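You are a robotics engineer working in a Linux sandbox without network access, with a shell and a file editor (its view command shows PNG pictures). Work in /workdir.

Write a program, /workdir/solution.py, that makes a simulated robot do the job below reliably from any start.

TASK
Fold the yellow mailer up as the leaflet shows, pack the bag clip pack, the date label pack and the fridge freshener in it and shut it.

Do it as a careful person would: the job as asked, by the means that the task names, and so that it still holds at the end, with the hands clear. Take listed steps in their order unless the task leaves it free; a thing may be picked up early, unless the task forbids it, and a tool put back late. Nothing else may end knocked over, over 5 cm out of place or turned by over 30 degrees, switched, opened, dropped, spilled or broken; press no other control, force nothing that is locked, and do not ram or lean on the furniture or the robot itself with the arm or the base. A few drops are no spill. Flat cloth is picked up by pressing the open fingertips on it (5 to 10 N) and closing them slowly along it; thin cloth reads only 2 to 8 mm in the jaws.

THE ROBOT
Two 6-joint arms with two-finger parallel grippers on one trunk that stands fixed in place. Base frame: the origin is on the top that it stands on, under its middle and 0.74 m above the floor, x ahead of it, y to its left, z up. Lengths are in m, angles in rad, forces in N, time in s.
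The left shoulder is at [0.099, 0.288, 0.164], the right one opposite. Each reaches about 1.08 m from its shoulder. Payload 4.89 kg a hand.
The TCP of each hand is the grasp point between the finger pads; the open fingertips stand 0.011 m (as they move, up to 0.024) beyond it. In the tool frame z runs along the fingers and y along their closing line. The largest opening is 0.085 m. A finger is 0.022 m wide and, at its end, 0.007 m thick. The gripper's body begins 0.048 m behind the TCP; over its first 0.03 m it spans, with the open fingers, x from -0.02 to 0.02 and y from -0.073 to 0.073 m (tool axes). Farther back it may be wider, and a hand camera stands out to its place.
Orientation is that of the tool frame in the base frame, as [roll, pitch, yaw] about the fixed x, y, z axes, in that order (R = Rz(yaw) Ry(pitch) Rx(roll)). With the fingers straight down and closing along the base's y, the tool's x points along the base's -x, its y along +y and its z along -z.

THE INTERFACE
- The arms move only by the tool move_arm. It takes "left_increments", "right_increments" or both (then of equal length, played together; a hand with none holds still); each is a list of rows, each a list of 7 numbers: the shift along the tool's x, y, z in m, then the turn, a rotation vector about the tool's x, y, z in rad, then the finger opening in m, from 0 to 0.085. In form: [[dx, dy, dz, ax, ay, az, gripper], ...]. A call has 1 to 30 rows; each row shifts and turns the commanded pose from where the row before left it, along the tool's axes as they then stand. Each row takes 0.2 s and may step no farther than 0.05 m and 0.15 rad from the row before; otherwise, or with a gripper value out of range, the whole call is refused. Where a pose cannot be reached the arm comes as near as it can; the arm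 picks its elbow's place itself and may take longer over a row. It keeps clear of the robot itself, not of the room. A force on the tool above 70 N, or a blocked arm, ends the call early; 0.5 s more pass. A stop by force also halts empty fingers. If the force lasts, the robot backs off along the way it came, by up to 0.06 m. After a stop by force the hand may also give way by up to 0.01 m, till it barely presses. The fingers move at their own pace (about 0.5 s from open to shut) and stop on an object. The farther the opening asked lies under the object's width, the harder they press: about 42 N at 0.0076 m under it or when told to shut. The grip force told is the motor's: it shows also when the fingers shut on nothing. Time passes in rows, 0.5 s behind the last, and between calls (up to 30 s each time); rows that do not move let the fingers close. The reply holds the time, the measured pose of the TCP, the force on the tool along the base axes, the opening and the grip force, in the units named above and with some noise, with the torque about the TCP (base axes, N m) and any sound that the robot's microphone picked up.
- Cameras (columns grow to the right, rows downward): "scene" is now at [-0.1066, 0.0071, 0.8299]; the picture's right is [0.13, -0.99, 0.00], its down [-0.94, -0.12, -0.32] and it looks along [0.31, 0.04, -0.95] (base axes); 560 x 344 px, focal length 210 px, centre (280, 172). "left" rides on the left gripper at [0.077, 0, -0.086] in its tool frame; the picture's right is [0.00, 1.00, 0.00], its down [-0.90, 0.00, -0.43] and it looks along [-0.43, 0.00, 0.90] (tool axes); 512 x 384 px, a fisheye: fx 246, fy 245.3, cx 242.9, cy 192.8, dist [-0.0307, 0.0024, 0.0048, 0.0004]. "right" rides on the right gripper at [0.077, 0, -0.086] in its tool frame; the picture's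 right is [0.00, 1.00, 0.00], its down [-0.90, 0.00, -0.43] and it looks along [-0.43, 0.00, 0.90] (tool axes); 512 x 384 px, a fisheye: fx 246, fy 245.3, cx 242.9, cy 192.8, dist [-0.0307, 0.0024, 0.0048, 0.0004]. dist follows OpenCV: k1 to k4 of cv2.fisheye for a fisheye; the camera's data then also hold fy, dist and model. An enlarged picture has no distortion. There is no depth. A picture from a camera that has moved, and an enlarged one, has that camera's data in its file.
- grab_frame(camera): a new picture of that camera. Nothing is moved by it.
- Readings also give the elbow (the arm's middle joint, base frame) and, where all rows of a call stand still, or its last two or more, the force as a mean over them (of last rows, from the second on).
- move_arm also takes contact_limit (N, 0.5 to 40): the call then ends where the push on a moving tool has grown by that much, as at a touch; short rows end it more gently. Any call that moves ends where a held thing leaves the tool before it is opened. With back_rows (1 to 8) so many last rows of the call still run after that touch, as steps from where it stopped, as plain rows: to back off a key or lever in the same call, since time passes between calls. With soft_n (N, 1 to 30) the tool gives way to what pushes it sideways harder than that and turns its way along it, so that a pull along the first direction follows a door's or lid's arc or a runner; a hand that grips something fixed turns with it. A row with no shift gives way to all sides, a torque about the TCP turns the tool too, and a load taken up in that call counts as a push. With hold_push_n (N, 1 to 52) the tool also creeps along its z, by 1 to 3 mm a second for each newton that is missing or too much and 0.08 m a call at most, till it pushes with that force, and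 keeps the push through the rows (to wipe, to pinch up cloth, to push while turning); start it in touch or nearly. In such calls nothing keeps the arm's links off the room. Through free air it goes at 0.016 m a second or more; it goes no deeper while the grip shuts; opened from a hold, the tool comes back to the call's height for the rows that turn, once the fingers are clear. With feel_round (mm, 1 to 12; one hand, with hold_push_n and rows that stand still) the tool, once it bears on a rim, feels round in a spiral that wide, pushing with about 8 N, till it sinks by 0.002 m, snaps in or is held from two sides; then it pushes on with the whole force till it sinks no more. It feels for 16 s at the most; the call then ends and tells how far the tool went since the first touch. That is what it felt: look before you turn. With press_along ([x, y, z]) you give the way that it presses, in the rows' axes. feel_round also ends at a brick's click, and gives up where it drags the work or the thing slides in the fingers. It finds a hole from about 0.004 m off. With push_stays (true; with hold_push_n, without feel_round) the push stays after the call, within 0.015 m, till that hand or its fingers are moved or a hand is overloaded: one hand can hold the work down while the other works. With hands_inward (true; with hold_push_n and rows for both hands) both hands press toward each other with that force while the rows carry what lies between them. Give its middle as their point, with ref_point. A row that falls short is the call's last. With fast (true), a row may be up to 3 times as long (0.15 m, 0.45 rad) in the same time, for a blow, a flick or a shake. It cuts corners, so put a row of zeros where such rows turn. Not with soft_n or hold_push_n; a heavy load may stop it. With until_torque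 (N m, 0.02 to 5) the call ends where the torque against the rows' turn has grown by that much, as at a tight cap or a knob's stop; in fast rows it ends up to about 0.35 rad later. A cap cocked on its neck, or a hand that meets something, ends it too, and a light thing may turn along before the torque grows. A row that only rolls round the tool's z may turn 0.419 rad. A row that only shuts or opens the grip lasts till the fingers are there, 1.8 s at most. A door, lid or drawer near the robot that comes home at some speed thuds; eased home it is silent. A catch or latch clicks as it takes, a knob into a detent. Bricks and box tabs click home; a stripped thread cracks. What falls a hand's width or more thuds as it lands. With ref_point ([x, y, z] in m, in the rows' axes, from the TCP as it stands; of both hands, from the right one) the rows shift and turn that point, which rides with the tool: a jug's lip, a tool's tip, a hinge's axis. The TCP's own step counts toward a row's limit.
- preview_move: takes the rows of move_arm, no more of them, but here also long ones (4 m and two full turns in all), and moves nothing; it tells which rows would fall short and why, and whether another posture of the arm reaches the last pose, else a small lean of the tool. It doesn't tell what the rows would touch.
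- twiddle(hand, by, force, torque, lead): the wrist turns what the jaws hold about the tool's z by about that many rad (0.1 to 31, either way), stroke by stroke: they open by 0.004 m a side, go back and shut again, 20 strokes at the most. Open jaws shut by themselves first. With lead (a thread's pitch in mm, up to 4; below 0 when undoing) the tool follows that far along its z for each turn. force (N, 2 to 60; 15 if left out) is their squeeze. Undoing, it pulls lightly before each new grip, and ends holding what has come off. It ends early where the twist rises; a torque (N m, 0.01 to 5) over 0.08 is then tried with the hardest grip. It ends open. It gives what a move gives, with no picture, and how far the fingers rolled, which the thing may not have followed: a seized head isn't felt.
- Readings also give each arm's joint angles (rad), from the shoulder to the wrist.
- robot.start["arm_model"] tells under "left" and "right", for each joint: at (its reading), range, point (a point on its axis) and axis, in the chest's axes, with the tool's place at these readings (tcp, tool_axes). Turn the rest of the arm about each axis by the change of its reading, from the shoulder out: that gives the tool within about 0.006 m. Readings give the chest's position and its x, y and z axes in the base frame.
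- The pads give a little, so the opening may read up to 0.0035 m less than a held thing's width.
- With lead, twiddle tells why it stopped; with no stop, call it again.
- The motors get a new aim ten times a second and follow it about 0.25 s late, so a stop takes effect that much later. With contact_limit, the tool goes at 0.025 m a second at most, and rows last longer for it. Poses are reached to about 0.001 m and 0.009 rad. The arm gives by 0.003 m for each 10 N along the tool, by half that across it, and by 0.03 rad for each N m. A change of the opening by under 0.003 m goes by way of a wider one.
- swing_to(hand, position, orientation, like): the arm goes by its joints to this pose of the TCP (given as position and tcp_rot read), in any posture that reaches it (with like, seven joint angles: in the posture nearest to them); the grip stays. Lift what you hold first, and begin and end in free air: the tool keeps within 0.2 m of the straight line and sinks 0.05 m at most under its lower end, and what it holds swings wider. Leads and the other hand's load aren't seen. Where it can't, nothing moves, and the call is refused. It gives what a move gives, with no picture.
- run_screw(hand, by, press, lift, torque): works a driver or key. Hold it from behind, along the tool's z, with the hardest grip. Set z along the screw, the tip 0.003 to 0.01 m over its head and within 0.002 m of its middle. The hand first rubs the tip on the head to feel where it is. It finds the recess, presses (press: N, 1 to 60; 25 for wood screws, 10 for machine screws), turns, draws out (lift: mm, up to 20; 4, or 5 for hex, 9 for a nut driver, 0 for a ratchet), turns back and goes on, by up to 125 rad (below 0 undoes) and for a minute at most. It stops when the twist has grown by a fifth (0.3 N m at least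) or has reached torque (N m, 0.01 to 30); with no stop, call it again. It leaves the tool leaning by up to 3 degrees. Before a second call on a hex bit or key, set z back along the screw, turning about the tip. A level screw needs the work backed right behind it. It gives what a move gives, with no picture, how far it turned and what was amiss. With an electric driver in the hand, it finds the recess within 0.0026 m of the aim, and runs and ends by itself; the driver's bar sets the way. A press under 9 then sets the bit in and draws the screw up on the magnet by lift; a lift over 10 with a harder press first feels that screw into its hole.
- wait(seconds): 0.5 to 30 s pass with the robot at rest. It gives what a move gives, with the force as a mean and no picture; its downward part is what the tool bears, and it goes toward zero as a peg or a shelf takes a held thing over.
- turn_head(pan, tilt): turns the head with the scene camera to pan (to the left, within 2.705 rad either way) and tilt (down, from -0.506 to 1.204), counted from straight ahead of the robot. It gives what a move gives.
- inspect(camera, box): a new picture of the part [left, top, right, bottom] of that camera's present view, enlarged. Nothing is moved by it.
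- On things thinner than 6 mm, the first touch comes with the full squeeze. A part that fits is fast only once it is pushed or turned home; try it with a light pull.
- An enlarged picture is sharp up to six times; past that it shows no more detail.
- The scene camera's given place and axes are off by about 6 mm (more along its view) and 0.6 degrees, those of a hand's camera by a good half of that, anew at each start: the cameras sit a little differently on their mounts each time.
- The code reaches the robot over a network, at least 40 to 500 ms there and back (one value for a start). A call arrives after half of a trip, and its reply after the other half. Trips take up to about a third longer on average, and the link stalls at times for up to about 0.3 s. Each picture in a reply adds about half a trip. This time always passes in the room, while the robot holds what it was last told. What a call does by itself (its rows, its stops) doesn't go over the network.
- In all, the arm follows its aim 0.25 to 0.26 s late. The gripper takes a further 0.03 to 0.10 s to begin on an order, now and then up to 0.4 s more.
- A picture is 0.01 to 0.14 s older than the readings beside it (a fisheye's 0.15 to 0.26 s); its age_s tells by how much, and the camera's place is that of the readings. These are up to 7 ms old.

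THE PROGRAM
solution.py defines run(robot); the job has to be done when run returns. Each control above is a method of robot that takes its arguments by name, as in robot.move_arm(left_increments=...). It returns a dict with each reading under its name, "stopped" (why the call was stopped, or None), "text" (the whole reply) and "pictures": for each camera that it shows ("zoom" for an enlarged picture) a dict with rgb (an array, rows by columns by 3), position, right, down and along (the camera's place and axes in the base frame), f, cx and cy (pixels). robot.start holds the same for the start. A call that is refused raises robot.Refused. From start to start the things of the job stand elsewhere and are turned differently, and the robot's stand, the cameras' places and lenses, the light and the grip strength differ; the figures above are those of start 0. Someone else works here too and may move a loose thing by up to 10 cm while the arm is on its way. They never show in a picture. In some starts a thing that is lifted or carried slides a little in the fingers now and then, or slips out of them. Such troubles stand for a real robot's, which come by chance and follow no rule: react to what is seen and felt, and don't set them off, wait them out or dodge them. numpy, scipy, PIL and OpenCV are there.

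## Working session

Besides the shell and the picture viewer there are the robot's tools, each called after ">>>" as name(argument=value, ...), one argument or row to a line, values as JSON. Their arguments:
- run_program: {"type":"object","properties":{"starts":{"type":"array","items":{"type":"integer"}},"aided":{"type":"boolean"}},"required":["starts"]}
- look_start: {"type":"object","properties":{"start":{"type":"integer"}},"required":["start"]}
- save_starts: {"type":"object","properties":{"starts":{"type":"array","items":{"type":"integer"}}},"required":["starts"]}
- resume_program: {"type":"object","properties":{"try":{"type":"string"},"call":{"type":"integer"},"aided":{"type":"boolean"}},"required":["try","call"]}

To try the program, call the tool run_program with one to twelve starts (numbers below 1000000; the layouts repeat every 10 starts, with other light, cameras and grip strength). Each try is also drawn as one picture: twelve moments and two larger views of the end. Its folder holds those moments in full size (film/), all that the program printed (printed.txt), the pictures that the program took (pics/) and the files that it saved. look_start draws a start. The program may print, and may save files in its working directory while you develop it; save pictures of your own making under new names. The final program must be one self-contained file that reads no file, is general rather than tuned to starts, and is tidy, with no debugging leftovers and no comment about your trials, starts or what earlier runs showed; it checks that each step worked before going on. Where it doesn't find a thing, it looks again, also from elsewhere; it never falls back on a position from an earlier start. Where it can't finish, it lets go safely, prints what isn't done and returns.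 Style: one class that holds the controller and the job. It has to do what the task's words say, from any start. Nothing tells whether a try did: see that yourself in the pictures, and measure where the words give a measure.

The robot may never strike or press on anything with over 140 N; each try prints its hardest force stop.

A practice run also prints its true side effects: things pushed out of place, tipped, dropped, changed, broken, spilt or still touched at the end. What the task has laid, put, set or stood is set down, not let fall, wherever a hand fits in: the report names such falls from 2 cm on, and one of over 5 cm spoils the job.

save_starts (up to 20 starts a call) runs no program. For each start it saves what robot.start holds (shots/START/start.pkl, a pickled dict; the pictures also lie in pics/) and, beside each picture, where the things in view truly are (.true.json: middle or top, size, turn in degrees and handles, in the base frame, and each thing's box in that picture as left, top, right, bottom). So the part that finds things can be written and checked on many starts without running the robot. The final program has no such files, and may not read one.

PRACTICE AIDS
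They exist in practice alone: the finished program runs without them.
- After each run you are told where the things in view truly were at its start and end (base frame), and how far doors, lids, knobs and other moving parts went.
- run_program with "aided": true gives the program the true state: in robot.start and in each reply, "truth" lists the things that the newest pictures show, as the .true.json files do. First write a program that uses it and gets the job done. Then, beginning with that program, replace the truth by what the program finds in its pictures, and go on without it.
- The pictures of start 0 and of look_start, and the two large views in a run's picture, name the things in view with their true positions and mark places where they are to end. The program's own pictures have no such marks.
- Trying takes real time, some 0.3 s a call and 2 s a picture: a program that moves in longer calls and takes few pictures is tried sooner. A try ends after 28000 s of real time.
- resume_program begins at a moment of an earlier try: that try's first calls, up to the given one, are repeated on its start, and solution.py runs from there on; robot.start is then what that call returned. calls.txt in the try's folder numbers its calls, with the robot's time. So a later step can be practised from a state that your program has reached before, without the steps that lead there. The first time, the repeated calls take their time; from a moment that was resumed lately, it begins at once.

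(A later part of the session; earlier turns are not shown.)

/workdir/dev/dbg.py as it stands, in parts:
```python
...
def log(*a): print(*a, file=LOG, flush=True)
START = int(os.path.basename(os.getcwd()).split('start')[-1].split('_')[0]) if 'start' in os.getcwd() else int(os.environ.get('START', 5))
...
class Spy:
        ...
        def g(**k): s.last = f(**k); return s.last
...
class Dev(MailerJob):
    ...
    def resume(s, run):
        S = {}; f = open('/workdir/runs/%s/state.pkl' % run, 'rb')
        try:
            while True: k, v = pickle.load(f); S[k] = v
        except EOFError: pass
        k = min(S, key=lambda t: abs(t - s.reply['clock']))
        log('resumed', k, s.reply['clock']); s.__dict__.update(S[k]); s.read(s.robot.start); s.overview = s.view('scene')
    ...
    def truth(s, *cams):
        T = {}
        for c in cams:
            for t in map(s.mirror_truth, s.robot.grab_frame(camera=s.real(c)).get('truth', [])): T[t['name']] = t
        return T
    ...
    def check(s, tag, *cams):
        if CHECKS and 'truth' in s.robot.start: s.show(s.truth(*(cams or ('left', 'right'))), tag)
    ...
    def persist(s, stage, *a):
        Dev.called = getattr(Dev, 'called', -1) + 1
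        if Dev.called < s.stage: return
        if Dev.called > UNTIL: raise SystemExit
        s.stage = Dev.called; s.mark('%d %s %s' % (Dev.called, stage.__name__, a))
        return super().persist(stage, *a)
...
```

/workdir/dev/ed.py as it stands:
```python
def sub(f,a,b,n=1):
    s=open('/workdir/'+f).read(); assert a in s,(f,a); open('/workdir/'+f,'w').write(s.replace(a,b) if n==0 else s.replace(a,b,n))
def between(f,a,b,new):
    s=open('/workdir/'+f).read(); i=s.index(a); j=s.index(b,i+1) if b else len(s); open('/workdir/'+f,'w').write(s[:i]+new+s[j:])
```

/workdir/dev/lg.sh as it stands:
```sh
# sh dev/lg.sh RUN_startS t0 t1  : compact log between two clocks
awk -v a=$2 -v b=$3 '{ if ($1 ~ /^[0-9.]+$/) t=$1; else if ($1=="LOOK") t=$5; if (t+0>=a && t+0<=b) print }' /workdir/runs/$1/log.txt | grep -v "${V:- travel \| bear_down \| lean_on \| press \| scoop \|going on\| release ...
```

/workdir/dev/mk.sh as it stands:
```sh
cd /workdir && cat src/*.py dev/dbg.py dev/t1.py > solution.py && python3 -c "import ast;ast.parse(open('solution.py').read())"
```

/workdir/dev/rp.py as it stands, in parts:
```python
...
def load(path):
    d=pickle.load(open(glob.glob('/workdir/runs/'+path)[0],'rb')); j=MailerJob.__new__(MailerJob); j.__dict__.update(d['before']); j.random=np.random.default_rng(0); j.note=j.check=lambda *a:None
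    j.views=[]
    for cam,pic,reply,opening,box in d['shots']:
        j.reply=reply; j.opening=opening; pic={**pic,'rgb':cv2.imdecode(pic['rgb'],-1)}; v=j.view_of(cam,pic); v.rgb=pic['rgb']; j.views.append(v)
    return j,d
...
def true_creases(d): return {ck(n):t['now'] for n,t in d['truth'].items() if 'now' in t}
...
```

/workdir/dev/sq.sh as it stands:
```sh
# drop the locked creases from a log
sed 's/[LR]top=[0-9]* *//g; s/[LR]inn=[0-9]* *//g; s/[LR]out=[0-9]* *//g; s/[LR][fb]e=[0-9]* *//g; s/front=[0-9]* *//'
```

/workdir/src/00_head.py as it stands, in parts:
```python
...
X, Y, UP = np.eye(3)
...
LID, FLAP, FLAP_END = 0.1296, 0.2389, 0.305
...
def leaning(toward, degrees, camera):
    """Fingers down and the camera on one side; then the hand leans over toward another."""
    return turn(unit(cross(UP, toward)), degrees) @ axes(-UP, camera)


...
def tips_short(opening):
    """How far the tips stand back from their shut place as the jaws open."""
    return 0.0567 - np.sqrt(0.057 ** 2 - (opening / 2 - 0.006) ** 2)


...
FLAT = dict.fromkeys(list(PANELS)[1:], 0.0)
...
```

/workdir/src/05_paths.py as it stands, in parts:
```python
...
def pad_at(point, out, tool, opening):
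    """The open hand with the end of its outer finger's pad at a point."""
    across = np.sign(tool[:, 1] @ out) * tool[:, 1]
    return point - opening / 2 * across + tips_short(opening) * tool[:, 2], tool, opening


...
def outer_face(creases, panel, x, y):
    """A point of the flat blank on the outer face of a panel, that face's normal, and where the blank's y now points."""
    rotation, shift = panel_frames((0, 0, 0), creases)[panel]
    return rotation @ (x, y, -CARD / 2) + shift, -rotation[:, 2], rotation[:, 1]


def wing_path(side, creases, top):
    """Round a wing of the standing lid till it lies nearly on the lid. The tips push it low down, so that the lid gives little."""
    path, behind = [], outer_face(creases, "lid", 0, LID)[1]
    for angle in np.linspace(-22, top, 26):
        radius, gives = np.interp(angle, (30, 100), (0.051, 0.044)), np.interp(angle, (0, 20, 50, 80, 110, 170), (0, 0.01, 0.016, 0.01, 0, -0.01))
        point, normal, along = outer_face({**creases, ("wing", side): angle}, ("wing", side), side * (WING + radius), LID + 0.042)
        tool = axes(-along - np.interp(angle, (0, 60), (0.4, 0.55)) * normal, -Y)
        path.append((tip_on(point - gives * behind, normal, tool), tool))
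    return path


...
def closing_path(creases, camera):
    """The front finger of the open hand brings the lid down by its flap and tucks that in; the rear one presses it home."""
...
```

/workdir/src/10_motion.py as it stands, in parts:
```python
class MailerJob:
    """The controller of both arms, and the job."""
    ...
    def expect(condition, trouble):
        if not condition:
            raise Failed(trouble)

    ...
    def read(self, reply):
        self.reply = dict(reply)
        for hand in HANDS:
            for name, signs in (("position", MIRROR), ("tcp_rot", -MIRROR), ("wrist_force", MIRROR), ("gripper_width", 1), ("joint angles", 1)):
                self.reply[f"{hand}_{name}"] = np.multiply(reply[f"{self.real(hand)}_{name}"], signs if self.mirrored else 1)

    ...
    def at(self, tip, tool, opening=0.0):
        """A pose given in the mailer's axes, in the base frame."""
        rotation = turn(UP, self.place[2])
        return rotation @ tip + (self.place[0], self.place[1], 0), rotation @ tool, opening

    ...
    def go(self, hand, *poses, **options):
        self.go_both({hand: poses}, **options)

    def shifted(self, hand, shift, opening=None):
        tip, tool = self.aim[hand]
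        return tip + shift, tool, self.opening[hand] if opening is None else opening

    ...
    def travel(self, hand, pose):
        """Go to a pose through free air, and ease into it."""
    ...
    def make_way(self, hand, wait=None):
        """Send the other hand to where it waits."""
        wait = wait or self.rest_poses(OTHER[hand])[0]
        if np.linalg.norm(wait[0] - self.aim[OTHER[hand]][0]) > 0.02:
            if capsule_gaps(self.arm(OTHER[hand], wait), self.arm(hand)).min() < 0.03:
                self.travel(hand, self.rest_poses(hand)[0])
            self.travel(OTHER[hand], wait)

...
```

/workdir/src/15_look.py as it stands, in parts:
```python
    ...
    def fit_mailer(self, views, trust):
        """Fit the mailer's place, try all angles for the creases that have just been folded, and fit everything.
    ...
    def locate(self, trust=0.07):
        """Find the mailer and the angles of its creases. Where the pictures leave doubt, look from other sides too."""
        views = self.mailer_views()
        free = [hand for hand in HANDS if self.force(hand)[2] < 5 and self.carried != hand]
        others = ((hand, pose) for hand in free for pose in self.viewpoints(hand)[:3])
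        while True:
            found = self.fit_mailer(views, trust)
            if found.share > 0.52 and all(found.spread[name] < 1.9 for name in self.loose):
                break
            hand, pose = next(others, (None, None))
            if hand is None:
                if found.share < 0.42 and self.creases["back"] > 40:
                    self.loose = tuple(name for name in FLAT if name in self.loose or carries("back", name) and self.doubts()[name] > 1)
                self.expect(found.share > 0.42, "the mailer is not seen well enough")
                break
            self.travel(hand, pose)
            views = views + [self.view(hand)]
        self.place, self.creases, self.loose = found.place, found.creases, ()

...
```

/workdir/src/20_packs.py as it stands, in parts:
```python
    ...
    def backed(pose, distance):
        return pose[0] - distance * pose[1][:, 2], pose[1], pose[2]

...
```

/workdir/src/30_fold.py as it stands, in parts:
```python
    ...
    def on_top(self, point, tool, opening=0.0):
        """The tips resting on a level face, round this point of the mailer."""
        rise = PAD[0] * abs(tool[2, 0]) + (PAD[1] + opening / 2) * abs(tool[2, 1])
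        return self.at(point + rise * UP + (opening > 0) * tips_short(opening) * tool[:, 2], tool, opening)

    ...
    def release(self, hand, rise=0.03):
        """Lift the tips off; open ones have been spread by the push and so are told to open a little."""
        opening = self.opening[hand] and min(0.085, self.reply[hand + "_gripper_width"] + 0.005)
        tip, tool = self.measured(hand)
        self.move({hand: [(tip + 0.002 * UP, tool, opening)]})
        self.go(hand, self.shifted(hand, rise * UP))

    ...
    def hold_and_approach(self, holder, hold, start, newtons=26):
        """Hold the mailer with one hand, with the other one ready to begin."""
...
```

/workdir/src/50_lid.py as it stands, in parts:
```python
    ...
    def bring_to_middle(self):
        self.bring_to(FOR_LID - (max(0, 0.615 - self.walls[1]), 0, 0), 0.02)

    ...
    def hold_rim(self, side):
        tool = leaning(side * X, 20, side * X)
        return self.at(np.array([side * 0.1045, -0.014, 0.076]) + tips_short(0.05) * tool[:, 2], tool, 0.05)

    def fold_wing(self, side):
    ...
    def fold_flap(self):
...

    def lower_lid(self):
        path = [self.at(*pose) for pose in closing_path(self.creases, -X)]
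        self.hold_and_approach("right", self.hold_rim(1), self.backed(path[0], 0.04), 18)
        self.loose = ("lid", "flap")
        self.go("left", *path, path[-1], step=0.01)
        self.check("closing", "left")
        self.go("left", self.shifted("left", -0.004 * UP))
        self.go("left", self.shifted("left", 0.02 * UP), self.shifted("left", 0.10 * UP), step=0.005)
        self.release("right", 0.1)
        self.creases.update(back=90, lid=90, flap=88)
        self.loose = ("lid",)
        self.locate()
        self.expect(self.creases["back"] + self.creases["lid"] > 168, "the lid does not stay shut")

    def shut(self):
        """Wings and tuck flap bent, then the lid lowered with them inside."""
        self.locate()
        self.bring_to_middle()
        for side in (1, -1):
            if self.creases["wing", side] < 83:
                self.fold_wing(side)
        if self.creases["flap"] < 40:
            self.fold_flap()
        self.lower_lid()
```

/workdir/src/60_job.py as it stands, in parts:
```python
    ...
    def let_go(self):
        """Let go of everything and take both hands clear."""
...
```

View /workdir/pics/a.png

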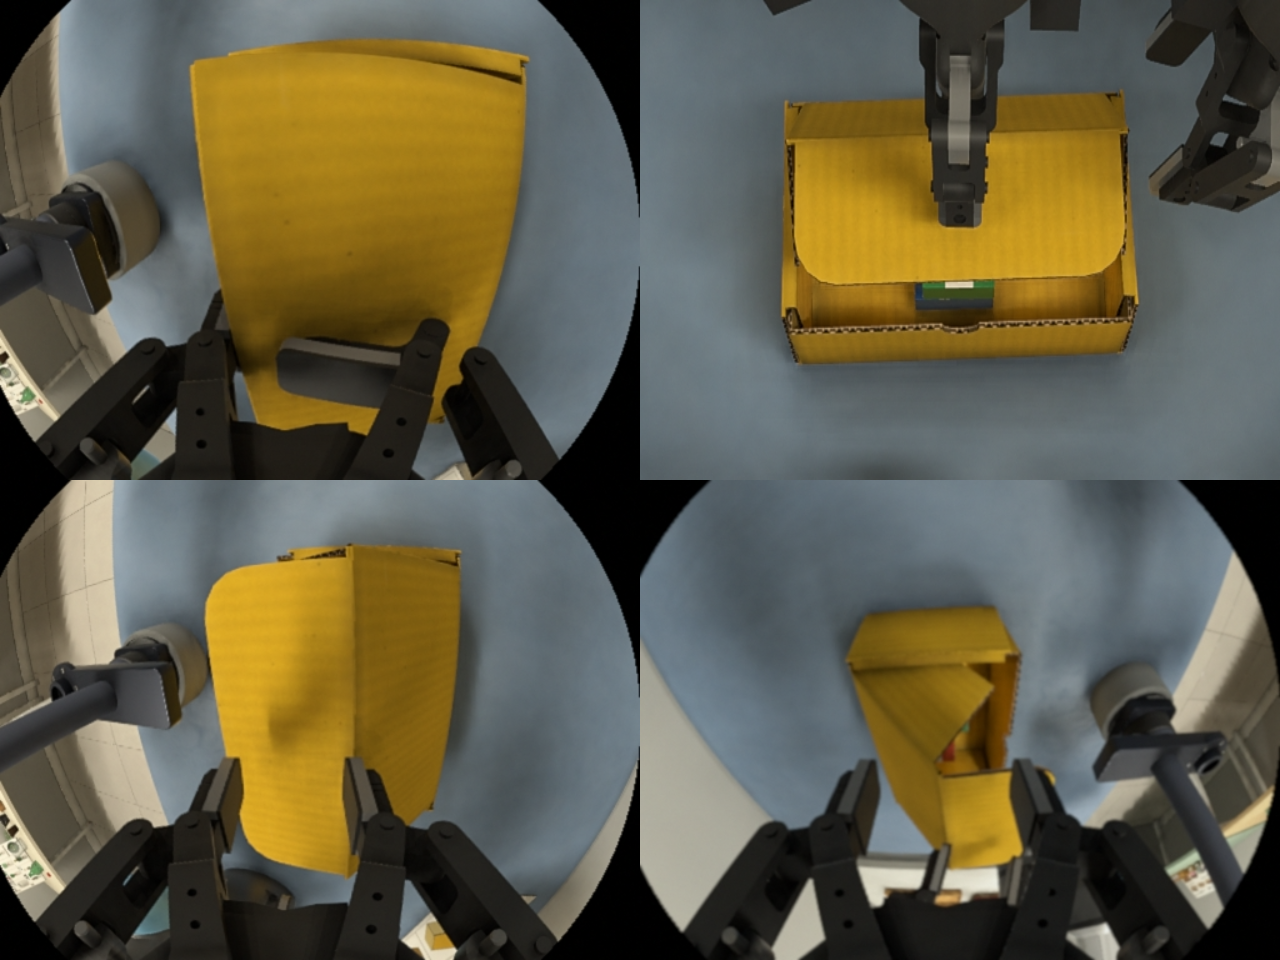

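```bash
cd /workdir && cat > dev/e1.py <<'EOF'
exec(open('dev/ed.py').read())
between('src/05_paths.py', 'def closing_path', None, '''def closing_path(creases, camera):
    """The front finger of the open hand brings the lid down by its flap and tucks that in; the rear one presses it home.

    The rear tip keeps sliding toward the flap: a drag the other way would curl it.
    """
    path, opening = [], 0.044
    for rise in [*np.arange(180 - creases["back"] - creases["lid"], 58, -4), *range(56, -1, -2)]:
        back = np.interp(rise, (70, 105), (90, creases["back"]))
        shape = {**creases, "back": back, "lid": 180 - back - rise, "flap": np.interp(rise, (56, 85), (116, creases["flap"] + 8))}
        tool = leaning(Y, np.interp(rise, (0, 24, 32, 56, 110), (-12, -22, -22, -8, 40)), camera)
        if rise > 56:
            point, out = outer_face(shape, "flap", 0, FLAP + np.interp(rise, (56, 85), (0.041, 0.025)))[0], -Y
        else:
            point, out = outer_face(shape, "lid", 0, LID + np.interp(rise, (0, 14, 28, 56), (0.095, 0.088, 0.074, 0.07)))[0], Y
        path.append(pad_at(point, out, tool, opening))
    return path
''')
EOF
python3 dev/e1.py; cat src/00_head.py src/05_paths.py > /tmp/h.py; cat >> /tmp/h.py <<'EOF'
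c={**FLAT,'back':83,'lid':-14,'flap':52}
for tip,tool,w in closing_path(c,-X):
    t=tip-tips_short(w)*tool[:,2]; a=np.sign(tool[1,1])*tool[:,1]
    f,r=(t-w/2*a)[1:]*1000,(t+w/2*a)[1:]*1000; H=np.array([56.5,74.5])
    D=np.linalg.norm(f-H); ang=np.degrees(np.arctan2(f[1]-H[1],H[0]-f[0])); o=[]
    for rho in (26,33,41):
        cs=(109.3**2+rho**2-D*D)/(2*109.3*rho)
        if abs(cs)>1: o.append('-'); continue
        phi=180-np.degrees(np.arccos(cs)); R=ang+np.degrees(np.arcsin(rho*np.sin(np.radians(phi))/D)); phi+=np.degrees(1.5/rho)
        C=H+109.3*np.array([-np.cos(np.radians(R)),np.sin(np.radians(R))]); T=C+66*np.array([-np.cos(np.radians(R-phi)),np.sin(np.radians(R-phi))])
        o.append('R%3.0f f%3.0f T(%4.0f,%4.0f)'%(R,phi,*T))
    print('front',f.round(),'rear r%3.0f a%3.0f'%(np.linalg.norm(r-H),np.degrees(np.arctan2(r[1]-H[1],H[0]-r[0]))),*o,sep=' | ')
EOF
python3 /tmp/h.py | awk 'NR<17 || NR%2==1'
```

```text
front | [ 90. 196.] | rear r115 a126 | R115 f 57 T(  68, 230) | R119 f 68 T(  68, 221) | R124 f 77 T(  72, 214)
front | [ 81. 198.] | rear r114 a122 | R111 f 59 T(  56, 229) | R115 f 70 T(  57, 220) | R120 f 78 T(  62, 214)
front | [ 72. 199.] | rear r113 a118 | R107 f 61 T(  44, 227) | R111 f 71 T(  46, 219) | R116 f 79 T(  51, 213)
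front | [ 63. 199.] | rear r111 a113 | R103 f 62 T(  31, 224) | R107 f 72 T(  35, 217) | R111 f 80 T(  40, 211)
front | [ 53. 199.] | rear r110 a109 | R 99 f 63 T(  19, 221) | R103 f 73 T(  23, 214) | R107 f 80 T(  30, 209)
front | [ 43. 198.] | rear r109 a104 | R 94 f 64 T(   8, 217) | R 98 f 74 T(  12, 210) | R103 f 81 T(  19, 206)
front | [ 34. 196.] | rear r109 a100 | R 90 f 64 T(  -3, 212) | R 94 f 74 T(   2, 206) | R 98 f 81 T(   9, 202)
front | [ 22. 193.] | rear r107 a 94 | R 85 f 66 T( -16, 204) | R 89 f 75 T( -10, 199) | R 93 f 82 T(  -3, 196)
front | [ 10. 187.] | rear r103 a 88 | R 79 f 71 T( -30, 191) | R 83 f 78 T( -23, 188) | R 87 f 85 T( -15, 187)
front | [ -1. 179.] | rear r 99 a 82 | R 73 f 76 T( -41, 176) | R 77 f 82 T( -34, 175) | R 81 f 88 T( -26, 175)
front | [-11. 170.] | rear r 95 a 76 | R 68 f 82 T( -49, 159) | R 71 f 87 T( -42, 160) | R 75 f 92 T( -34, 162)
front | [-18. 160.] | rear r 90 a 70 | R 62 f 91 T( -52, 140) | R 66 f 94 T( -46, 144) | R 70 f 97 T( -40, 148)
front | [-23. 150.] | rear r 84 a 65 | R 57 f101 T( -51, 121) | R 61 f102 T( -47, 127) | R 65 f103 T( -42, 133)
front | [-26. 139.] | rear r 78 a 61 | R 52 f112 T( -44, 103) | R 56 f110 T( -43, 111) | R 60 f110 T( -40, 118)
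front | [-25. 127.] | rear r 70 a 57 | R 46 f127 T( -29,  88) | R 50 f123 T( -33,  95) | R 55 f120 T( -34, 104)
front | [-27. 125.] | rear r 70 a 55 | R 44 f126 T( -31,  86) | R 49 f121 T( -35,  93) | R 53 f119 T( -36, 102)
front | [-29. 123.] | rear r 71 a 53 | R 43 f124 T( -33,  83) | R 47 f120 T( -37,  91) | R 52 f118 T( -38, 100)
front | [-33. 119.] | rear r 71 a 49 | R 40 f121 T( -37,  79) | R 44 f118 T( -41,  87) | R 48 f116 T( -41,  95)
front | [-37. 114.] | rear r 72 a 45 | R 37 f118 T( -41,  74) | R 41 f116 T( -44,  82) | R 45 f114 T( -44,  90)
front | [-40. 109.] | rear r 72 a 41 | R 33 f115 T( -44,  69) | R 37 f113 T( -46,  77) | R 42 f113 T( -47,  85)
front | [-43. 104.] | rear r 73 a 37 | R 30 f112 T( -47,  64) | R 34 f111 T( -49,  71) | R 38 f111 T( -49,  80)
front | [-46.  98.] | rear r 73 a 33 | R 27 f110 T( -49,  58) | R 31 f109 T( -51,  66) | R 35 f109 T( -51,  74)
front | [-49.  94.] | rear r 74 a 29 | R 24 f105 T( -54,  54) | R 28 f105 T( -55,  62) | R 32 f106 T( -55,  70)
front | [-55.  91.] | rear r 78 a 25 | R 22 f 93 T( -67,  53) | R 26 f 95 T( -65,  60) | R 30 f 98 T( -63,  67)
front | [-61.  89.] | rear r 82 a 21 | R 19 f 78 T( -80,  54) | R 23 f 84 T( -76,  59) | R 27 f 89 T( -72,  66)
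front | [-67.  86.] | rear r 86 a 17 | R 16 f 63 T( -93,  55) | R 20 f 73 T( -86,  58) | R 24 f 80 T( -80,  64)
front | [-72.  82.] | rear r 89 a 13 | R 11 f 48 T(-103,  56) | R 16 f 63 T( -94,  57) | R 21 f 72 T( -87,  61)
front | [-76.  77.] | rear r 91 a  9 | R  7 f 34 T(-111,  58) | R 12 f 54 T( -99,  54) | R 17 f 66 T( -91,  57)
front | [-79.  72.] | rear r 93 a  5 | - | R  9 f 45 T(-105,  51) | R 14 f 60 T( -95,  53)
front | [-82.  67.] | rear r 95 a  1 | - | R  4 f 35 T(-109,  49) | R 10 f 54 T( -99,  49)
```

```bash
cd /workdir && sed -i 's/(0.095, 0.088, 0.074, 0.07)/(0.095, 0.088, 0.072, 0.069)/' src/05_paths.py && cat dev/rp.py && grep -l "lower_lid" runs/0[4-6]*/log.txt | tr '\n' ' '; for f in $(grep -l "lower_lid" runs/0[4-6]*/log.txt); do echo $f $(grep -A12 "TRUTH closing" $f | grep -A1 LOOK | sh dev/sq.sh | tr -d '\n' | sed 's/err.*M\[/M[/' | cut -c1-170); done
```

```text
"""offline replay helpers"""
import sys,glob,pickle; sys.path.insert(0,'/workdir/dev')
import numpy as np, cv2
exec(''.join(open(f).read() for f in sorted(glob.glob('/workdir/src/*.py'))))
np.set_printoptions(precision=3, suppress=True, linewidth=200)
COL=np.array([(0,0,0),(120,120,120),(130,170,200),(255,210,0),(255,255,255),(255,0,0),(0,200,0),(0,0,255)],np.uint8)
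def load(path):
    d=pickle.load(open(glob.glob('/workdir/runs/'+path)[0],'rb')); j=MailerJob.__new__(MailerJob); j.__dict__.update(d['before']); j.random=np.random.default_rng(0); j.note=j.check=lambda *a:None
    j.views=[]
    for cam,pic,reply,opening,box in d['shots']:
        j.reply=reply; j.opening=opening; pic={**pic,'rgb':cv2.imdecode(pic['rgb'],-1)}; v=j.view_of(cam,pic); v.rgb=pic['rgb']; j.views.append(v)
    return j,d
def ck(n):
    w = n.split()[2:]; s = {'right': 1, 'left': -1}.get(w[0])
    if s is None: return {'front wall': 'front', 'back wall': 'back', 'lid': 'lid', 'tuck flap': 'flap'}.get(' '.join(w))
    return ({'outer wall': 'outer', 'wall top': 'top', 'inner wall': 'inner', 'front ear': 'front ear', 'back ear': 'back ear', 'lid wing': 'wing'}[' '.join(w[1:])], s)
def true_creases(d): return {ck(n):t['now'] for n,t in d['truth'].items() if 'now' in t}
def overlay(v,place,creases,col=(255,0,255)):
    im=v.rgb.copy()
    for name,(R,s) in panel_frames(place,creases).items():
        P=np.insert(outline_points(PANELS[name][3],.01),2,0,axis=1)@R.T+s
        cv2.polylines(im,[(projected(v,P)*8).astype(np.int32)],True,col,1,cv2.LINE_AA,3)
    return im
def sheet(ims,cols,scale=1.0):
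    h=max(i.shape[0] for i in ims); w=max(i.shape[1] for i in ims); out=np.zeros((h*((len(ims)+cols-1)//cols),w*cols,3),np.uint8)
    for k,i in enumerate(ims): out[k//cols*h:k//cols*h+i.shape[0],k%cols*w:k%cols*w+i.shape[1]]=i
    cv2.imwrite('/workdir/pics/a.png',cv2.resize(out,None,fx=scale,fy=scale,interpolation=cv2.INTER_AREA)[...,::-1])
runs/065_start18/log.txt runs/066_start20/log.txt runs/066_start23/log.txt runs/069_start28/log.txt runs/065_start18/log.txt LOOK 57 locate clock 1161.1 pics 3 cpu 1 share 0.77 lid~0.4 M[1. 1. 2.]/-90.0/t0 lid=92 Rwin=92 flap=87 Lwin=92 back=90
runs/066_start20/log.txt LOOK 71 locate clock 1388.7 pics 3 cpu 2 share 0.64 lid~0.5 M[ 1. -1. 2.]/-90.0/t0 lid=94 Rwin=91 flap=85 Lwin=89 back=88
runs/066_start23/log.txt LOOK 56 locate clock 1075.3 pics 3 cpu 2 share 0.65 lid~0.5 M[ 1. -0. 2.]/-91.0/t0 lid=92 Rwin=90 flap=87 Lwin=89 back=90
runs/069_start28/log.txt LOOK 26 locate clock 972.7 pics 6 cpu 9 share 0.60 lid~0.2 M[ 1. -1. 2.]/-87.0/t0 flap=45 lid=50 Rwin=88 Lwin=89 back=91
```

```bash
cd /workdir && ls runs/069_start28/looks | tail -8 | tr '\n' ' '; cat > dev/f17.py <<'EOF'
exec(open('dev/rp.py').read())
for p in ['065_start18/looks/057*','066_start20/looks/071*','066_start23/looks/056*','069_start28/looks/026*']+['069_start28/looks/'+x.split('/')[-1] for x in sorted(glob.glob('runs/069_start28/looks/*locate*'))[-1:]]:
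    j,d=load(p); T=true_creases(d); print(p,'true',{k:T.get(k) for k in('back','lid','flap')},len(j.views))
    for loose,trust in ((('lid',),.07),(('lid','flap'),.07),(('lid','flap'),.01),(('back','lid','flap'),.02)):
        j.loose=loose; f=j.fit_mailer(j.views[:3],trust); print('   ',loose,trust,{k:round(f.creases[k]) for k in('back','lid','flap')},'share %.2f'%f.share,{k:round(f.spread[k],1) for k in loose})
EOF
python3 dev/f17.py; cat src/07_sight.py | sed -n '95,238p'
```

```text
023_confirm.pkl 024_locate.pkl 025_locate.pkl 026_locate.pkl 027_locate.pkl 028_locate.pkl 029_confirm.pkl 030_locate.pkl 065_start18/looks/057* true {'back': 90.1, 'lid': 92.3, 'flap': 87.1} 3
    ('lid',) 0.07 {'back': 91, 'lid': 85, 'flap': 87} share 0.77 {'lid': np.float64(0.4)}
    ('lid', 'flap') 0.07 {'back': 91, 'lid': 85, 'flap': 87} share 0.77 {'lid': np.float64(0.4), 'flap': np.float64(0.3)}
    ('lid', 'flap') 0.01 {'back': 91, 'lid': 85, 'flap': 87} share 0.77 {'lid': np.float64(0.4), 'flap': np.float64(0.3)}
    ('back', 'lid', 'flap') 0.02 {'back': 91, 'lid': 85, 'flap': 87} share 0.77 {'back': np.float64(0.2), 'lid': np.float64(0.4), 'flap': np.float64(0.3)}
066_start20/looks/071* true {'back': 88.3, 'lid': 94.1, 'flap': 85.3} 3
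    ('lid',) 0.07 {'back': 90, 'lid': 87, 'flap': 88} share 0.64 {'lid': np.float64(0.5)}
    ('lid', 'flap') 0.07 {'back': 90, 'lid': 87, 'flap': 87} share 0.64 {'lid': np.float64(0.5), 'flap': np.float64(5.7)}
    ('lid', 'flap') 0.01 {'back': 90, 'lid': 87, 'flap': 110} share 0.68 {'lid': np.float64(0.5), 'flap': np.float64(20.0)}
    ('back', 'lid', 'flap') 0.02 {'back': 90, 'lid': 87, 'flap': 86} share 0.64 {'back': np.float64(0.2), 'lid': np.float64(0.5), 'flap': np.float64(5.8)}
066_start23/looks/056* true {'back': 90.0, 'lid': 92.4, 'flap': 87.1} 3
    ('lid',) 0.07 {'back': 91, 'lid': 84, 'flap': 87} share 0.65 {'lid': np.float64(0.5)}
    ('lid', 'flap') 0.07 {'back': 91, 'lid': 84, 'flap': 87} share 0.65 {'lid': np.float64(0.5), 'flap': np.float64(5.7)}
    ('lid', 'flap') 0.01 {'back': 91, 'lid': 84, 'flap': 110} share 0.65 {'lid': np.float64(0.5), 'flap': np.float64(20.0)}
    ('back', 'lid', 'flap') 0.02 {'back': 91, 'lid': 84, 'flap': 87} share 0.65 {'back': np.float64(0.3), 'lid': np.float64(0.5), 'flap': np.float64(5.8)}
069_start28/looks/026* true {'back': 90.3, 'lid': 36.0, 'flap': 58.2} 6
    ('lid',) 0.07 {'back': 92, 'lid': 102, 'flap': 88} share 0.62 {'lid': np.float64(20.0)}
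    ('lid', 'flap') 0.07 {'back': 92, 'lid': 35, 'flap': 58} share 0.72 {'lid': np.float64(0.2), 'flap': np.float64(0.5)}
    ('lid', 'flap') 0.01 {'back': 92, 'lid': 35, 'flap': 58} share 0.72 {'lid': np.float64(0.2), 'flap': np.float64(0.5)}
    ('back', 'lid', 'flap') 0.02 {'back': 92, 'lid': 35, 'flap': 58} share 0.72 {'back': np.float64(0.2), 'lid': np.float64(0.2), 'flap': np.float64(0.5)}
069_start28/looks/030_locate.pkl true {'back': 91.0, 'lid': 50.1, 'flap': 44.8} 9
    ('lid',) 0.07 {'back': 93, 'lid': 102, 'flap': 88} share 0.58 {'lid': np.float64(20.0)}
    ('lid', 'flap') 0.07 {'back': 92, 'lid': 49, 'flap': 45} share 0.75 {'lid': np.float64(0.3), 'flap': np.float64(0.5)}
    ('lid', 'flap') 0.01 {'back': 92, 'lid': 49, 'flap': 45} share 0.75 {'lid': np.float64(0.3), 'flap': np.float64(0.5)}
    ('back', 'lid', 'flap') 0.02 {'back': 92, 'lid': 49, 'flap': 45} share 0.75 {'back': np.float64(0.2), 'lid': np.float64(0.3), 'flap': np.float64(0.5)}
    return template((grid(along, np.array([-0.43, -0.25, 0.25, 0.43]) * width, [height]), {**others, own: 0.9}),
                    (grid(along, np.array([-0.13, 0, 0.13]) * width, [height]), {**others, own: -0.1, WHITE: 0.8, GREY: 0.3}),
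                    (np.column_stack([rim, np.full(len(rim), height)]), {TABLE: 0.2, YELLOW: 0.2, WHITE: -0.6}),
                    (grid(np.array([-0.6, -0.54, 0.54, 0.6]) * length, np.array([-0.13, 0.13]) * width, [height]), {WHITE: -0.6}))


def blank_template():
    inside = cKDTree(FLAT_POINTS)
    around = grid(np.arange(-0.28, 0.29, 0.02), np.arange(-0.16, 0.34, 0.02), [0])
    around = around[np.abs(inside.query(around)[0] - 0.027) < 0.008]
    return template((FLAT_POINTS[::6], {YELLOW: 1, TABLE: -1, WHITE: -1, GREY: -0.3}), (around, {YELLOW: -1}))


def leaflet_face(across, up):
    """Points on the leaflet, which leans back on its prop."""
    lean = np.radians(LEAFLET_LEAN)
    return grid(across, up) @ [(1, 0, 0), (0, np.sin(lean), np.cos(lean))]


def leaflet_template():
    columns, rows = np.array([-0.135, 0, 0.135]), np.array([0.05, 0.14, 0.23])
    drawings = leaflet_face(np.r_[columns - 0.012, columns + 0.012], np.r_[rows - 0.008, rows + 0.008])
    paper = np.concatenate([leaflet_face([-0.203, -0.068, 0.068, 0.203], rows + 0.04), leaflet_face(np.linspace(-0.2, 0.2, 7), [0.006, 0.29])])
    return template((drawings, {YELLOW: 1.6, WHITE: -0.1, GREY: 0.1, TABLE: -1}), (paper, {WHITE: 0.4, GREY: 0.2, YELLOW: -1, TABLE: -1}),
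                    (grid(np.linspace(-0.2, 0.2, 7), [-0.012], [0]), {TABLE: 0.3, WHITE: -0.3}))


def blank_rim():
    """Points along the edges of all panels: panel, point, way along the edge, way out, and whether the card is cut there."""
    rows = []
    for number, (_, _, _, outline) in enumerate(PANELS.values()):
        corners = np.column_stack([outline, np.zeros(len(outline))])
        for a, b in zip(corners, np.roll(corners, -1, 0)):
            along, count = unit(b - a), int(np.linalg.norm(b - a) / 0.008)
            out = cross(along, UP) * np.sign(cross(along, UP) @ (a - corners.mean(0)))
            rows += [(number, a + (b - a) * (i + 0.5) / count, along, out) for i in range(count)]
    panel, point, along, out = map(np.array, zip(*rows))
    return panel, point, along, out, ~on_panels(np.repeat((point + 0.0015 * out)[:, None], len(PANELS), 1)).any(1)


def on_panels(points):
    """For points of the flat blank, one for each panel in every row, whether each lies on its panel."""
    pixels = np.clip((points[..., :2] + 0.32) * 2000, 0, 1279).astype(int)
    return PANEL_MAP[pixels[..., 1], pixels[..., 0]] == np.arange(len(PANELS))


def panel_map():
    picture = np.full((1280, 1280), 255, np.uint8)
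    for number, (_, _, _, outline) in enumerate(PANELS.values()):
        cv2.fillConvexPoly(picture, ((np.array(outline) + 0.32) * 2000).astype(np.int32), number)
    return picture


def panels_met(origin, points, rotations, shifts):
    """For the ray to each point: at how many times the point's distance it meets each panel, if it does."""
    start = np.einsum("pij,pi->pj", rotations, origin - shifts)
    ways = ((points - origin) @ rotations).transpose(1, 0, 2)
    times = -start[:, 2] / (ways[..., 2] + 1e-12)
    return np.where(on_panels(start + times[..., None] * ways) & (times > 0), times, np.inf)


def edges_in(view, place, creases, reach, panels):
    """Look for the card's edges within reach of where they should be.

    For each piece of edge that should show: its panel, its point, the way across it, how far along that way it is
    seen, how clearly, and the size of a pixel there.
    """
    rotations, shifts = map(np.array, zip(*panel_frames(place, creases).values()))
    panel, point, along, out, cut = (part[panels[RIM[0]]] for part in RIM)
    point, along, out = (np.einsum("nij,nj->ni", rotations[panel], part) for part in (point, along, out))
    normal, ray = rotations[panel, :, 2], point + shifts[panel] - view.position
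    distance = np.linalg.norm(ray, axis=1, keepdims=True)
    across = np.cross(along, ray / distance)
    length = np.linalg.norm(across, axis=1, keepdims=True) + 1e-9
    across *= np.sign((across * out).sum(1, keepdims=True)) / length
    pixel, face = distance / view.focal[0], -np.sign((normal * ray).sum(1, keepdims=True)) * normal
    point = view.position + ray + CARD / 2 * np.where(cut[:, None], face, across)
    cut_shows = cut & (-CARD * (face * across).sum(1) > 0.8 * pixel[:, 0])
    inner, outer = (panels_met(view.position, point + side * (1.5 * pixel + 0.001) * across, rotations, shifts) for side in (-1, 1))
    inner[np.arange(len(panel)), panel] = outer[np.arange(len(panel)), panel] = np.inf
    shows = (np.minimum(inner, outer).min(1) > 1) & (cut_shows | np.isinf(outer.min(1))) & (length[:, 0] > 0.35)
    shows &= ((across * out).sum(1) * 0.04 > 3 * pixel[:, 0]) & (distance[:, 0] > 0.06)
    shows &= (kinds_at(view, point[:, None] + np.array([-4, 4])[:, None] * (pixel * across)[:, None]) != HIDDEN).all(1)
    panel, point, across, pixel = (part[shows] for part in (panel, point, across, pixel))
    if not len(panel):
        return panel, point, across, *np.zeros((3, 0))

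    span = reach + 1.5 * pixel
    offsets = span * np.linspace(-1, 1, 25)

    def sample(picture, shift):
        spots = projected(view, point[:, None] + (offsets + shift)[..., None] * across[:, None]).astype(np.float32) - 0.5
        return cv2.remap(picture, spots, None, cv2.INTER_LINEAR)

    half = np.maximum(1.2 * pixel, span / 20)
    inside = sample(view.yellow, -half)
    drop = (inside - sample(view.yellow, half)) / (inside.max(1, keepdims=True).clip(30) + 20) * (inside > 25)
    drop *= sample(view.dark.astype(np.float32), CARD + 3 * pixel) < 0.5
    best = np.argmax((drop * (1 - 0.5 * (offsets / span) ** 2))[:, 1:-1], 1) + 1
    before, peak, after = (drop[np.arange(len(best)), best + i] for i in (-1, 0, 1))
    between = np.clip((after - before) / (2 * np.maximum(2 * peak - before - after, 1e-6)), -1, 1)
    return panel, point, across, span[:, 0] * ((best + between) / 12 - 1), np.clip((peak - 0.15) / 0.25, 0, 1), pixel[:, 0]


def edges_found(views, place, creases, reach, panels):
    """For each piece of edge that should show, how well it does: from 0 to 1."""
    seen = [edges_in(view, place, creases, reach, panels)[3:] for view in views]
    return np.concatenate([clear / (1 + (off / (0.6 * reach + pixel)) ** 4) for off, clear, pixel in seen])


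def table_through(views, place, creases, panels):
    """At how many points well inside these panels the pictures show the table instead."""
    points = np.concatenate([(0.8 * own + 0.2 * own.mean(0)) @ rotation.T + shift for own, (rotation, shift), used
                             in zip(PANEL_POINTS.values(), panel_frames(place, creases).values(), panels) if used])
    return sum((kinds_at(view, points) == TABLE).sum() for view in views)


def edge_equations(view, place, creases, reach, panels):
    """Weighted equations for the changes that would bring the edges to where they are seen.

    Columns: the mailer's place (3), the creases, the camera's shift and turn (6), and the right-hand side.
    """
    panel, point, across, off, clear, pixel = edges_in(view, place, creases, reach, panels)
    frames, columns = panel_frames(place, creases), [across[:, 0], across[:, 1]]
    pivots = [(frames["floor"][1], UP, True)]
    for name, (_, at, way, _) in list(PANELS.items())[1:]:
        rotation, shift = frames[name]
        pivots.append((rotation @ (*at, 0) + shift, rotation @ (way[1], -way[0], 0), CARRIES[name][panel]))
    columns += [np.radians(np.cross(point - pivot, across) @ axis) * carried for pivot, axis, carried in pivots]
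    camera = -np.column_stack([across, np.radians(np.cross(point - view.position, across)).reshape(-1, 3)])
    noise = np.hypot(0.0006, 0.5 * pixel)
    weight = clear / noise / (1 + (off / (0.3 * reach + noise)) ** 2)
    return np.column_stack([*columns, camera, off]) * weight[:, None]


def carries(name, other):
    return other is not None and (name == other or carries(name, PANELS[other][0]))


WORK_AREA = np.concatenate([grid(np.arange(0.15, 0.43, 0.02), np.arange(-0.29, 0.3, 0.02), [0]),
                            grid(np.arange(0.15, 0.35, 0.02), np.arange(0.3, 0.41, 0.02), [0])])
PANEL_MAP = panel_map()
RIM = blank_rim()
CARRIES = {name: np.array([carries(name, other) for other in PANELS]) for name in PANELS}
```

```bash
cd /workdir && cat > dev/e1.py <<'EOF'
exec(open('dev/ed.py').read())
sub('src/05_paths.py', 'range(56, -1, -2)', 'range(56, -3, -2)')
sub('src/05_paths.py', 'np.interp(rise, (0, 14, 28, 56), (0.095,', 'np.interp(rise, (-2, 14, 28, 56), (0.096,')
sub('src/05_paths.py', 'np.arange(180 - creases["back"] - creases["lid"], 58, -4)', 'np.arange(lid_rise(creases), 58, -4)')
sub('src/05_paths.py', 'def wing_path', '''def lid_rise(creases):
    return 180 - creases["back"] - creases["lid"]


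def with_rise(creases, rise):
    return {**creases, "lid": 180 - creases["back"] - rise}


def wing_path''')
sub('src/05_paths.py', '''        back = np.interp(rise, (70, 105), (90, creases["back"]))
        shape = {**creases, "back": back, "lid": 180 - back - rise, "flap": np.interp(rise, (56, 85), (116, creases["flap"] + 8))}
''', '''        shape = with_rise({**creases, "back": np.interp(rise, (70, 105), (90, creases["back"])),
                           "flap": np.interp(rise, (56, 85), (116, creases["flap"] + 8))}, rise)
''')
between('src/50_lid.py', '    def lower_lid', None, '''    def lower_lid(self):
        path = [self.at(*pose) for pose in closing_path(self.creases, -X)]
        self.hold_and_approach("right", self.hold_rim(1), self.backed(path[0], 0.04), 18)
        self.loose = ("lid", "flap")
        self.go("left", *path, path[-1], step=0.01)
        self.check("closing", "left")
        self.go("left", self.shifted("left", 0.02 * UP), self.shifted("left", 0.10 * UP), step=0.005)
        self.release("right", 0.1)
        self.creases.update(back=90, lid=90, flap=88)
        self.locate()

    def press_lid(self):
        """Push a lid home that has come up a little, with its flap still inside."""
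        tool, rises = leaning(-X, 10, -X), np.linspace(lid_rise(self.creases) + 12, -2, 20)
        path = [self.on_top(outer_face(with_rise(self.creases, rise), "lid", 0, FLAP - 0.02)[0], tool) for rise in rises]
        self.make_way("left")
        self.travel("left", self.backed(path[0], 0.04))
        self.loose = ("lid", "flap")
        self.go("left", *path, path[-1], step=0.01)
        self.go("left", self.shifted("left", 0.02 * UP), self.shifted("left", 0.10 * UP), step=0.005)
        self.creases.update(back=90, lid=90, flap=88)
        self.locate()

    def open_lid(self):
        """From the side, lift a half shut lid by its flap till it leans back again."""
        tool, rises = leaning(-X, 60, -X), np.linspace(lid_rise(self.creases) - 3, 145, 18)
        faces = [outer_face(with_rise(self.creases, rise), "flap", -0.062, FLAP + 0.038) for rise in rises]
        path = [self.at(point - 0.013 * normal - 0.02 * UP, tool) for point, normal, _ in faces]
        self.hold_and_approach("right", self.hold_rim(1), self.backed(path[0], 0.07))
        self.loose = ("lid", "flap")
        self.go("left", *path, path[-1], step=0.015)
        self.check("opened", "left")
        leaving = [pose for pose, rise in zip(path, rises) if rise > 72][::-1]
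        self.go("left", *leaving, self.backed(leaving[-1], 0.07))
        self.creases.update(back=85, lid=-5, flap=40)
        self.locate(trust=0.02)
        self.expect(lid_rise(self.creases) > 85, "the lid does not stay open")

    def shut(self):
        """Wings and tuck flap bent, then the lid lowered with them inside."""
        def tucked():
            return lid_rise(self.creases) < 30 and self.creases["flap"] > 75

        self.locate()
        if not tucked():
            if lid_rise(self.creases) < 85:
                self.open_lid()
            self.bring_to_middle()
            for side in (1, -1):
                if self.creases["wing", side] < 83:
                    self.fold_wing(side)
            if self.creases["flap"] < 40:
                self.fold_flap()
            self.lower_lid()
        if tucked() and lid_rise(self.creases) > 9:
            self.press_lid()
        self.expect(tucked() and lid_rise(self.creases) < 11, "the lid does not stay shut")
''')
sub('src/15_look.py', '''            if found.share > 0.52 and all(found.spread[name] < 1.9 for name in self.loose):
''', '''            in_sight = [name for name in self.loose if name != "flap" or lid_rise(found.creases) > 11]
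            if found.share > 0.52 and all(found.spread[name] < 1.9 for name in in_sight):
''')
EOF
python3 dev/e1.py; cat > dev/t1.py <<'EOF'


GUARD, CHECKS, UNTIL = False, True, 99
def main(j):
    j.resume({28: '069_start28', 18: '065_start18'}.get(START, '066_start%d' % START)); j.persist = super(Dev, j).persist
    j.persist(j.shut); j.let_go(); log('END', j.reply['clock'])
EOF
sh dev/mk.sh; for r in 065_start18 066_start20 066_start23; do c=$(grep -B4 "lower_lid" runs/$r/log.txt | grep "LOOK.*locate" | head -1 | awk '{print $5}'); echo $r $c $(grep -B6 -m1 "lower_lid" runs/$r/log.txt | grep fold_flap | tail -1 | cut -c1-30) $(sh dev/cn.sh $r $c); done
```

```text
065_start18 1124.3 1124.3 fold_flap l [ 0 76 25 565 1124.3 s move_arm
066_start20 1353.1 1353.1 fold_flap l [ 2 73 25 688 1353.1 s move_arm
066_start23 1043.3 1043.3 fold_flap l [ -1 61 24 554 1043.3 s move_arm
```

>>> resume_program(
  try="069_start28",
  call=528,
  aided=true,
)

```text
start 28: the program ran to its end; ended at 920 s after 1 calls; force stops 0; side effects: kit box right side is still touched; kit box right roll is still touched; picture: runs/071_start28/film.png
truly, at the start (base frame, m): yellow mailer middle [0.179, -0.065, 0.002], turned -111.0 degrees; bag clip pack middle [0.041, 0.141, 0.009], turned -61.0 degrees; yellow mailer inside top [0.183, -0.067, 0.003], turned -111.0 degrees; date label pack middle [0.154, 0.31, 0.008], turned -151.0 degrees; fridge freshener middle [0.196, -0.426, 0.009], turned 176.0 degrees; yellow mailer tuck flap middle [0.433, -0.165, 0.002], turned to -0.0 degrees (shut 90.0, open 0.0); yellow mailer right lid wing middle [0.307, -0.244, 0.002], turned to 0.0 degrees (shut 90.0, open 0.0); mailer leaflet middle [0.444, -0.553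, 0.133], turned -101.0 degrees; yellow mailer lid middle [0.351, -0.133, 0.002], turned to -0.0 degrees (shut 90.0, open 0.0); yellow mailer left lid wing middle [0.394, -0.022, 0.002], turned to 0.0 degrees (shut 90.0, open 0.0); yellow mailer left back ear middle [0.31, 0.018, 0.002], turned to 0.0 degrees (shut 90.0, open 0.0); yellow mailer right back ear middle [0.219, -0.215, 0.002], turned to 0.0 degrees (shut 90.0, open 0.0); yellow mailer back wall middle [0.266, -0.099, 0.002], turned to -0.0 degrees (shut 90.0, open 0.0); yellow mailer left inner wall middle [0.259, 0.138, 0.002], turned to 0.0 degrees (shut 90.0, open 0.0); yellow mailer left wall top middle [0.245, 0.102, 0.002], turned to 0.0 degrees (shut 90.0, open 0.0); yellow mailer left outer wall middle [0.23, 0.065, 0.002], turned to -0.0 degrees (shut 90.0, open 0.0)
truly, at the end (base frame, m): yellow mailer middle [0.233, -0.001, 0.002], turned -91.0 degrees; bag clip pack middle [0.239, 0.0, 0.045], turned 89.0 degrees; yellow mailer inside top [0.237, -0.001, 0.003], turned -91.0 degrees; date label pack middle [0.246, 0.002, 0.011], turned -1.0 degrees; fridge freshener middle [0.239, -0.001, 0.027], turned 178.0 degrees; yellow mailer right wall top middle [0.232, -0.1, 0.075], turned to 76.9 degrees (shut 90.0, open 0.0); yellow mailer right inner wall middle [0.232, -0.097, 0.04], turned to 102.4 degrees (shut 90.0, open 0.0); yellow mailer right outer wall middle [0.232, -0.104, 0.038], turned to 90.3 degrees (shut 90.0, open 0.0); yellow mailer tuck flap middle [0.322, -0.002, 0.204], turned to 52.3 degrees (shut 90.0, open 0.0); yellow mailer right back ear middle [0.267, -0.101, 0.039], turned to 90.0 degrees (shut 90.0, open 0.0); yellow mailer right lid wing middle [0.292, -0.095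, 0.135], turned to 87.2 degrees (shut 90.0, open 0.0); yellow mailer front wall middle [0.177, 0.0, 0.038], turned to 90.2 degrees (shut 90.0, open 0.0); yellow mailer back wall middle [0.294, -0.002, 0.038], turned to 83.0 degrees (shut 90.0, open 0.0); yellow mailer lid middle [0.319, -0.002, 0.125], turned to -14.3 degrees (shut 90.0, open 0.0); yellow mailer left lid wing middle [0.295, 0.09, 0.135], turned to 89.4 degrees (shut 90.0, open 0.0); yellow mailer left wall top middle [0.235, 0.099, 0.075], turned to 80.5 degrees (shut 90.0, open 0.0)
truly, parts that move: yellow mailer tuck flap turns from 90 (shut) to 0 (open) degrees: -0 at the start, -0 to 52.3 on the way, 52.3 at the end; yellow mailer right lid wing turns from 90 (shut) to 0 (open) degrees: 0 at the start, 0 to 87.2 on the way, 87.2 at the end; yellow mailer lid turns from 90 (shut) to 0 (open) degrees: -0 at the start, -14.3 to -0 on the way, -14.3 at the end; yellow mailer left lid wing turns from 90 (shut) to 0 (open) degrees: 0 at the start, 0 to 89.4 on the way, 89.4 at the end; yellow mailer left back ear turns from 90 (shut) to 0 (open) degrees: 0 at the start, 0 to 0 on the way, 0 at the end; yellow mailer right back ear turns from 90 (shut) to 0 (open) degrees: 0 at the start, 0 to 90 on the way, 90 at the end; yellow mailer back wall turns from 90 (shut) to 0 (open) degrees: -0 at the start, -0 to 83 on the way, 83 at the end; yellow mailer left inner wall turns from 90 (shut) to 0 (open) degrees: 0 at the start, 0 to 0 on the way, 0 at the end
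FAIL RecursionError('maximum recursion depth exceeded')
```

```bash
cd /workdir && cat > dev/t1.py <<'EOF'


GUARD, CHECKS, UNTIL = False, True, 99
def main(j):
    j.resume({28: '069_start28', 18: '065_start18'}.get(START, '066_start%d' % START))
    MailerJob.persist(j, j.shut); j.let_go(); log('END', j.reply['clock'])
EOF
sh dev/mk.sh
```

```text
(no output)
```

>>> resume_program(
  try="069_start28",
  call=528,
  aided=true,
)

```text
start 28: the program ran to its end; ended at 960 s after 17 calls; force stops 0; side effects: none; picture: runs/072_start28/film.png
truly, at the start (base frame, m): yellow mailer middle [0.179, -0.065, 0.002], turned -111.0 degrees; bag clip pack middle [0.041, 0.141, 0.009], turned -61.0 degrees; yellow mailer inside top [0.183, -0.067, 0.003], turned -111.0 degrees; date label pack middle [0.154, 0.31, 0.008], turned -151.0 degrees; fridge freshener middle [0.196, -0.426, 0.009], turned 176.0 degrees; yellow mailer tuck flap middle [0.433, -0.165, 0.002], turned to -0.0 degrees (shut 90.0, open 0.0); yellow mailer right lid wing middle [0.307, -0.244, 0.002], turned to 0.0 degrees (shut 90.0, open 0.0); mailer leaflet middle [0.444, -0.553, 0.133], turned -101.0 degrees; yellow mailer lid middle [0.351, -0.133, 0.002], turned to -0.0 degrees (shut 90.0, open 0.0); yellow mailer left lid wing middle [0.394, -0.022, 0.002], turned to 0.0 degrees (shut 90.0, open 0.0); yellow mailer left back ear middle [0.31, 0.018, 0.002], turned to 0.0 degrees (shut 90.0, open 0.0); yellow mailer right back ear middle [0.219, -0.215, 0.002], turned to 0.0 degrees (shut 90.0, open 0.0); yellow mailer back wall middle [0.266, -0.099, 0.002], turned to -0.0 degrees (shut 90.0, open 0.0); yellow mailer left inner wall middle [0.259, 0.138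, 0.002], turned to 0.0 degrees (shut 90.0, open 0.0); yellow mailer left wall top middle [0.245, 0.102, 0.002], turned to 0.0 degrees (shut 90.0, open 0.0); yellow mailer left outer wall middle [0.23, 0.065, 0.002], turned to -0.0 degrees (shut 90.0, open 0.0)
truly, at the end (base frame, m): mailer leaflet middle [0.444, -0.553, 0.133], turned -101.0 degrees
truly, parts that move: yellow mailer tuck flap turns from 90 (shut) to 0 (open) degrees: -0 at the start, -0 to 111.8 on the way, 90 at the end; yellow mailer right lid wing turns from 90 (shut) to 0 (open) degrees: 0 at the start, 0 to 89.3 on the way, 89.2 at the end; yellow mailer lid turns from 90 (shut) to 0 (open) degrees: -0 at the start, -14.3 to 89.7 on the way, 89.7 at the end; yellow mailer left lid wing turns from 90 (shut) to 0 (open) degrees: 0 at the start, 0 to 89.4 on the way, 89.3 at the end; yellow mailer left back ear turns from 90 (shut) to 0 (open) degrees: 0 at the start, 0 to 0 on the way, 0 at the end; yellow mailer right back ear turns from 90 (shut) to 0 (open) degrees: 0 at the start, 0 to 90 on the way, 89.5 at the end; yellow mailer back wall turns from 90 (shut) to 0 (open) degrees: -0 at the start, -0 to 91 on the way, 91 at the end; yellow mailer left inner wall turns from 90 (shut) to 0 (open) degrees: 0 at the start, 0 to 99.1 on the way, 99.1 at the end
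```

```bash
cd /workdir && W=170 sh dev/lg.sh 072_start28 0 9999 | sh dev/sq.sh
```

```text
resumed 919.4 919.4
LK1 locate 919.4 pics 3 share 0.73 err [0.6 1.1 0.1] Rtop-4 Ltop-3
 M[1 -1 2.]/-91.0/t0 flap=52 Rwin=87 back=83 lid=-14 Lwin=89 
942.2 lower_lid l [0 -61 67] e [0.4 -0.3 0.8] F [1 1 1] w44.5 H[2 -2 24] 
 TRUTH closing M[1 -1 2.]/-91.0/t0 Rwin=89 flap=90 lid=90 Lwin=89 
947.5 lower_lid l [1 -60 166] e [0.2 1.1 -1.3] F [-1 0 -1] w44.0 H[2 -1 24] 
LK2 locate 950.0 pics 3 share 0.78 lid~0.6 flap~0.4 err [1.1 1.2 0.5] Rtop-4 flap-3 Ltop-3
 M[1 -1 2.]/-91.0/t0 lid=90 flap=90 Rwin=89 Lwin=89 back=91 
END 960.4
```

```bash
cd /workdir && cat > dev/t1.py <<'EOF'


GUARD, CHECKS, UNTIL = False, True, 99
def main(j):
    j.resume({28: '069_start28', 18: '065_start18'}.get(START, '066_start%d' % START)); j.locate()
    path = [j.at(*pose) for pose in closing_path(j.creases, -X)]
    j.hold_and_approach("right", j.hold_rim(1), j.backed(path[0], 0.04), 18)
    n = len(path) - 30; cuts = [0, n - 4, n, n + 1, n + 5, n + 9, n + 11, n + 13, n + 15, n + 19, len(path)]
    for a, b in zip(cuts, cuts[1:]):
        j.go('left', *path[a:b], step=0.01); T = j.truth('left', 'right'); g = lambda k: T.get('yellow mailer ' + k, {}).get('now', 90)
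        R = 180 - g('back wall') - g('lid'); f = np.radians(R - g('tuck flap')); bk = np.radians(g('back wall')); R = np.radians(R)
        log('   nominal', 56 - 2 * (b - 1 - n), 'rise %.0f flap %.0f front %.0f' % (np.degrees(R), g('tuck flap'), g('front wall')), 'tip', np.round([56.5 + 73 * np.cos(bk) - 109.3 * np.cos(R) - 66 * np.cos(f), 74.5 + 109.3 * np.sin(R) + 66 * np.sin(f)]))
EOF
sh dev/mk.sh
```

```text
(no output)
```

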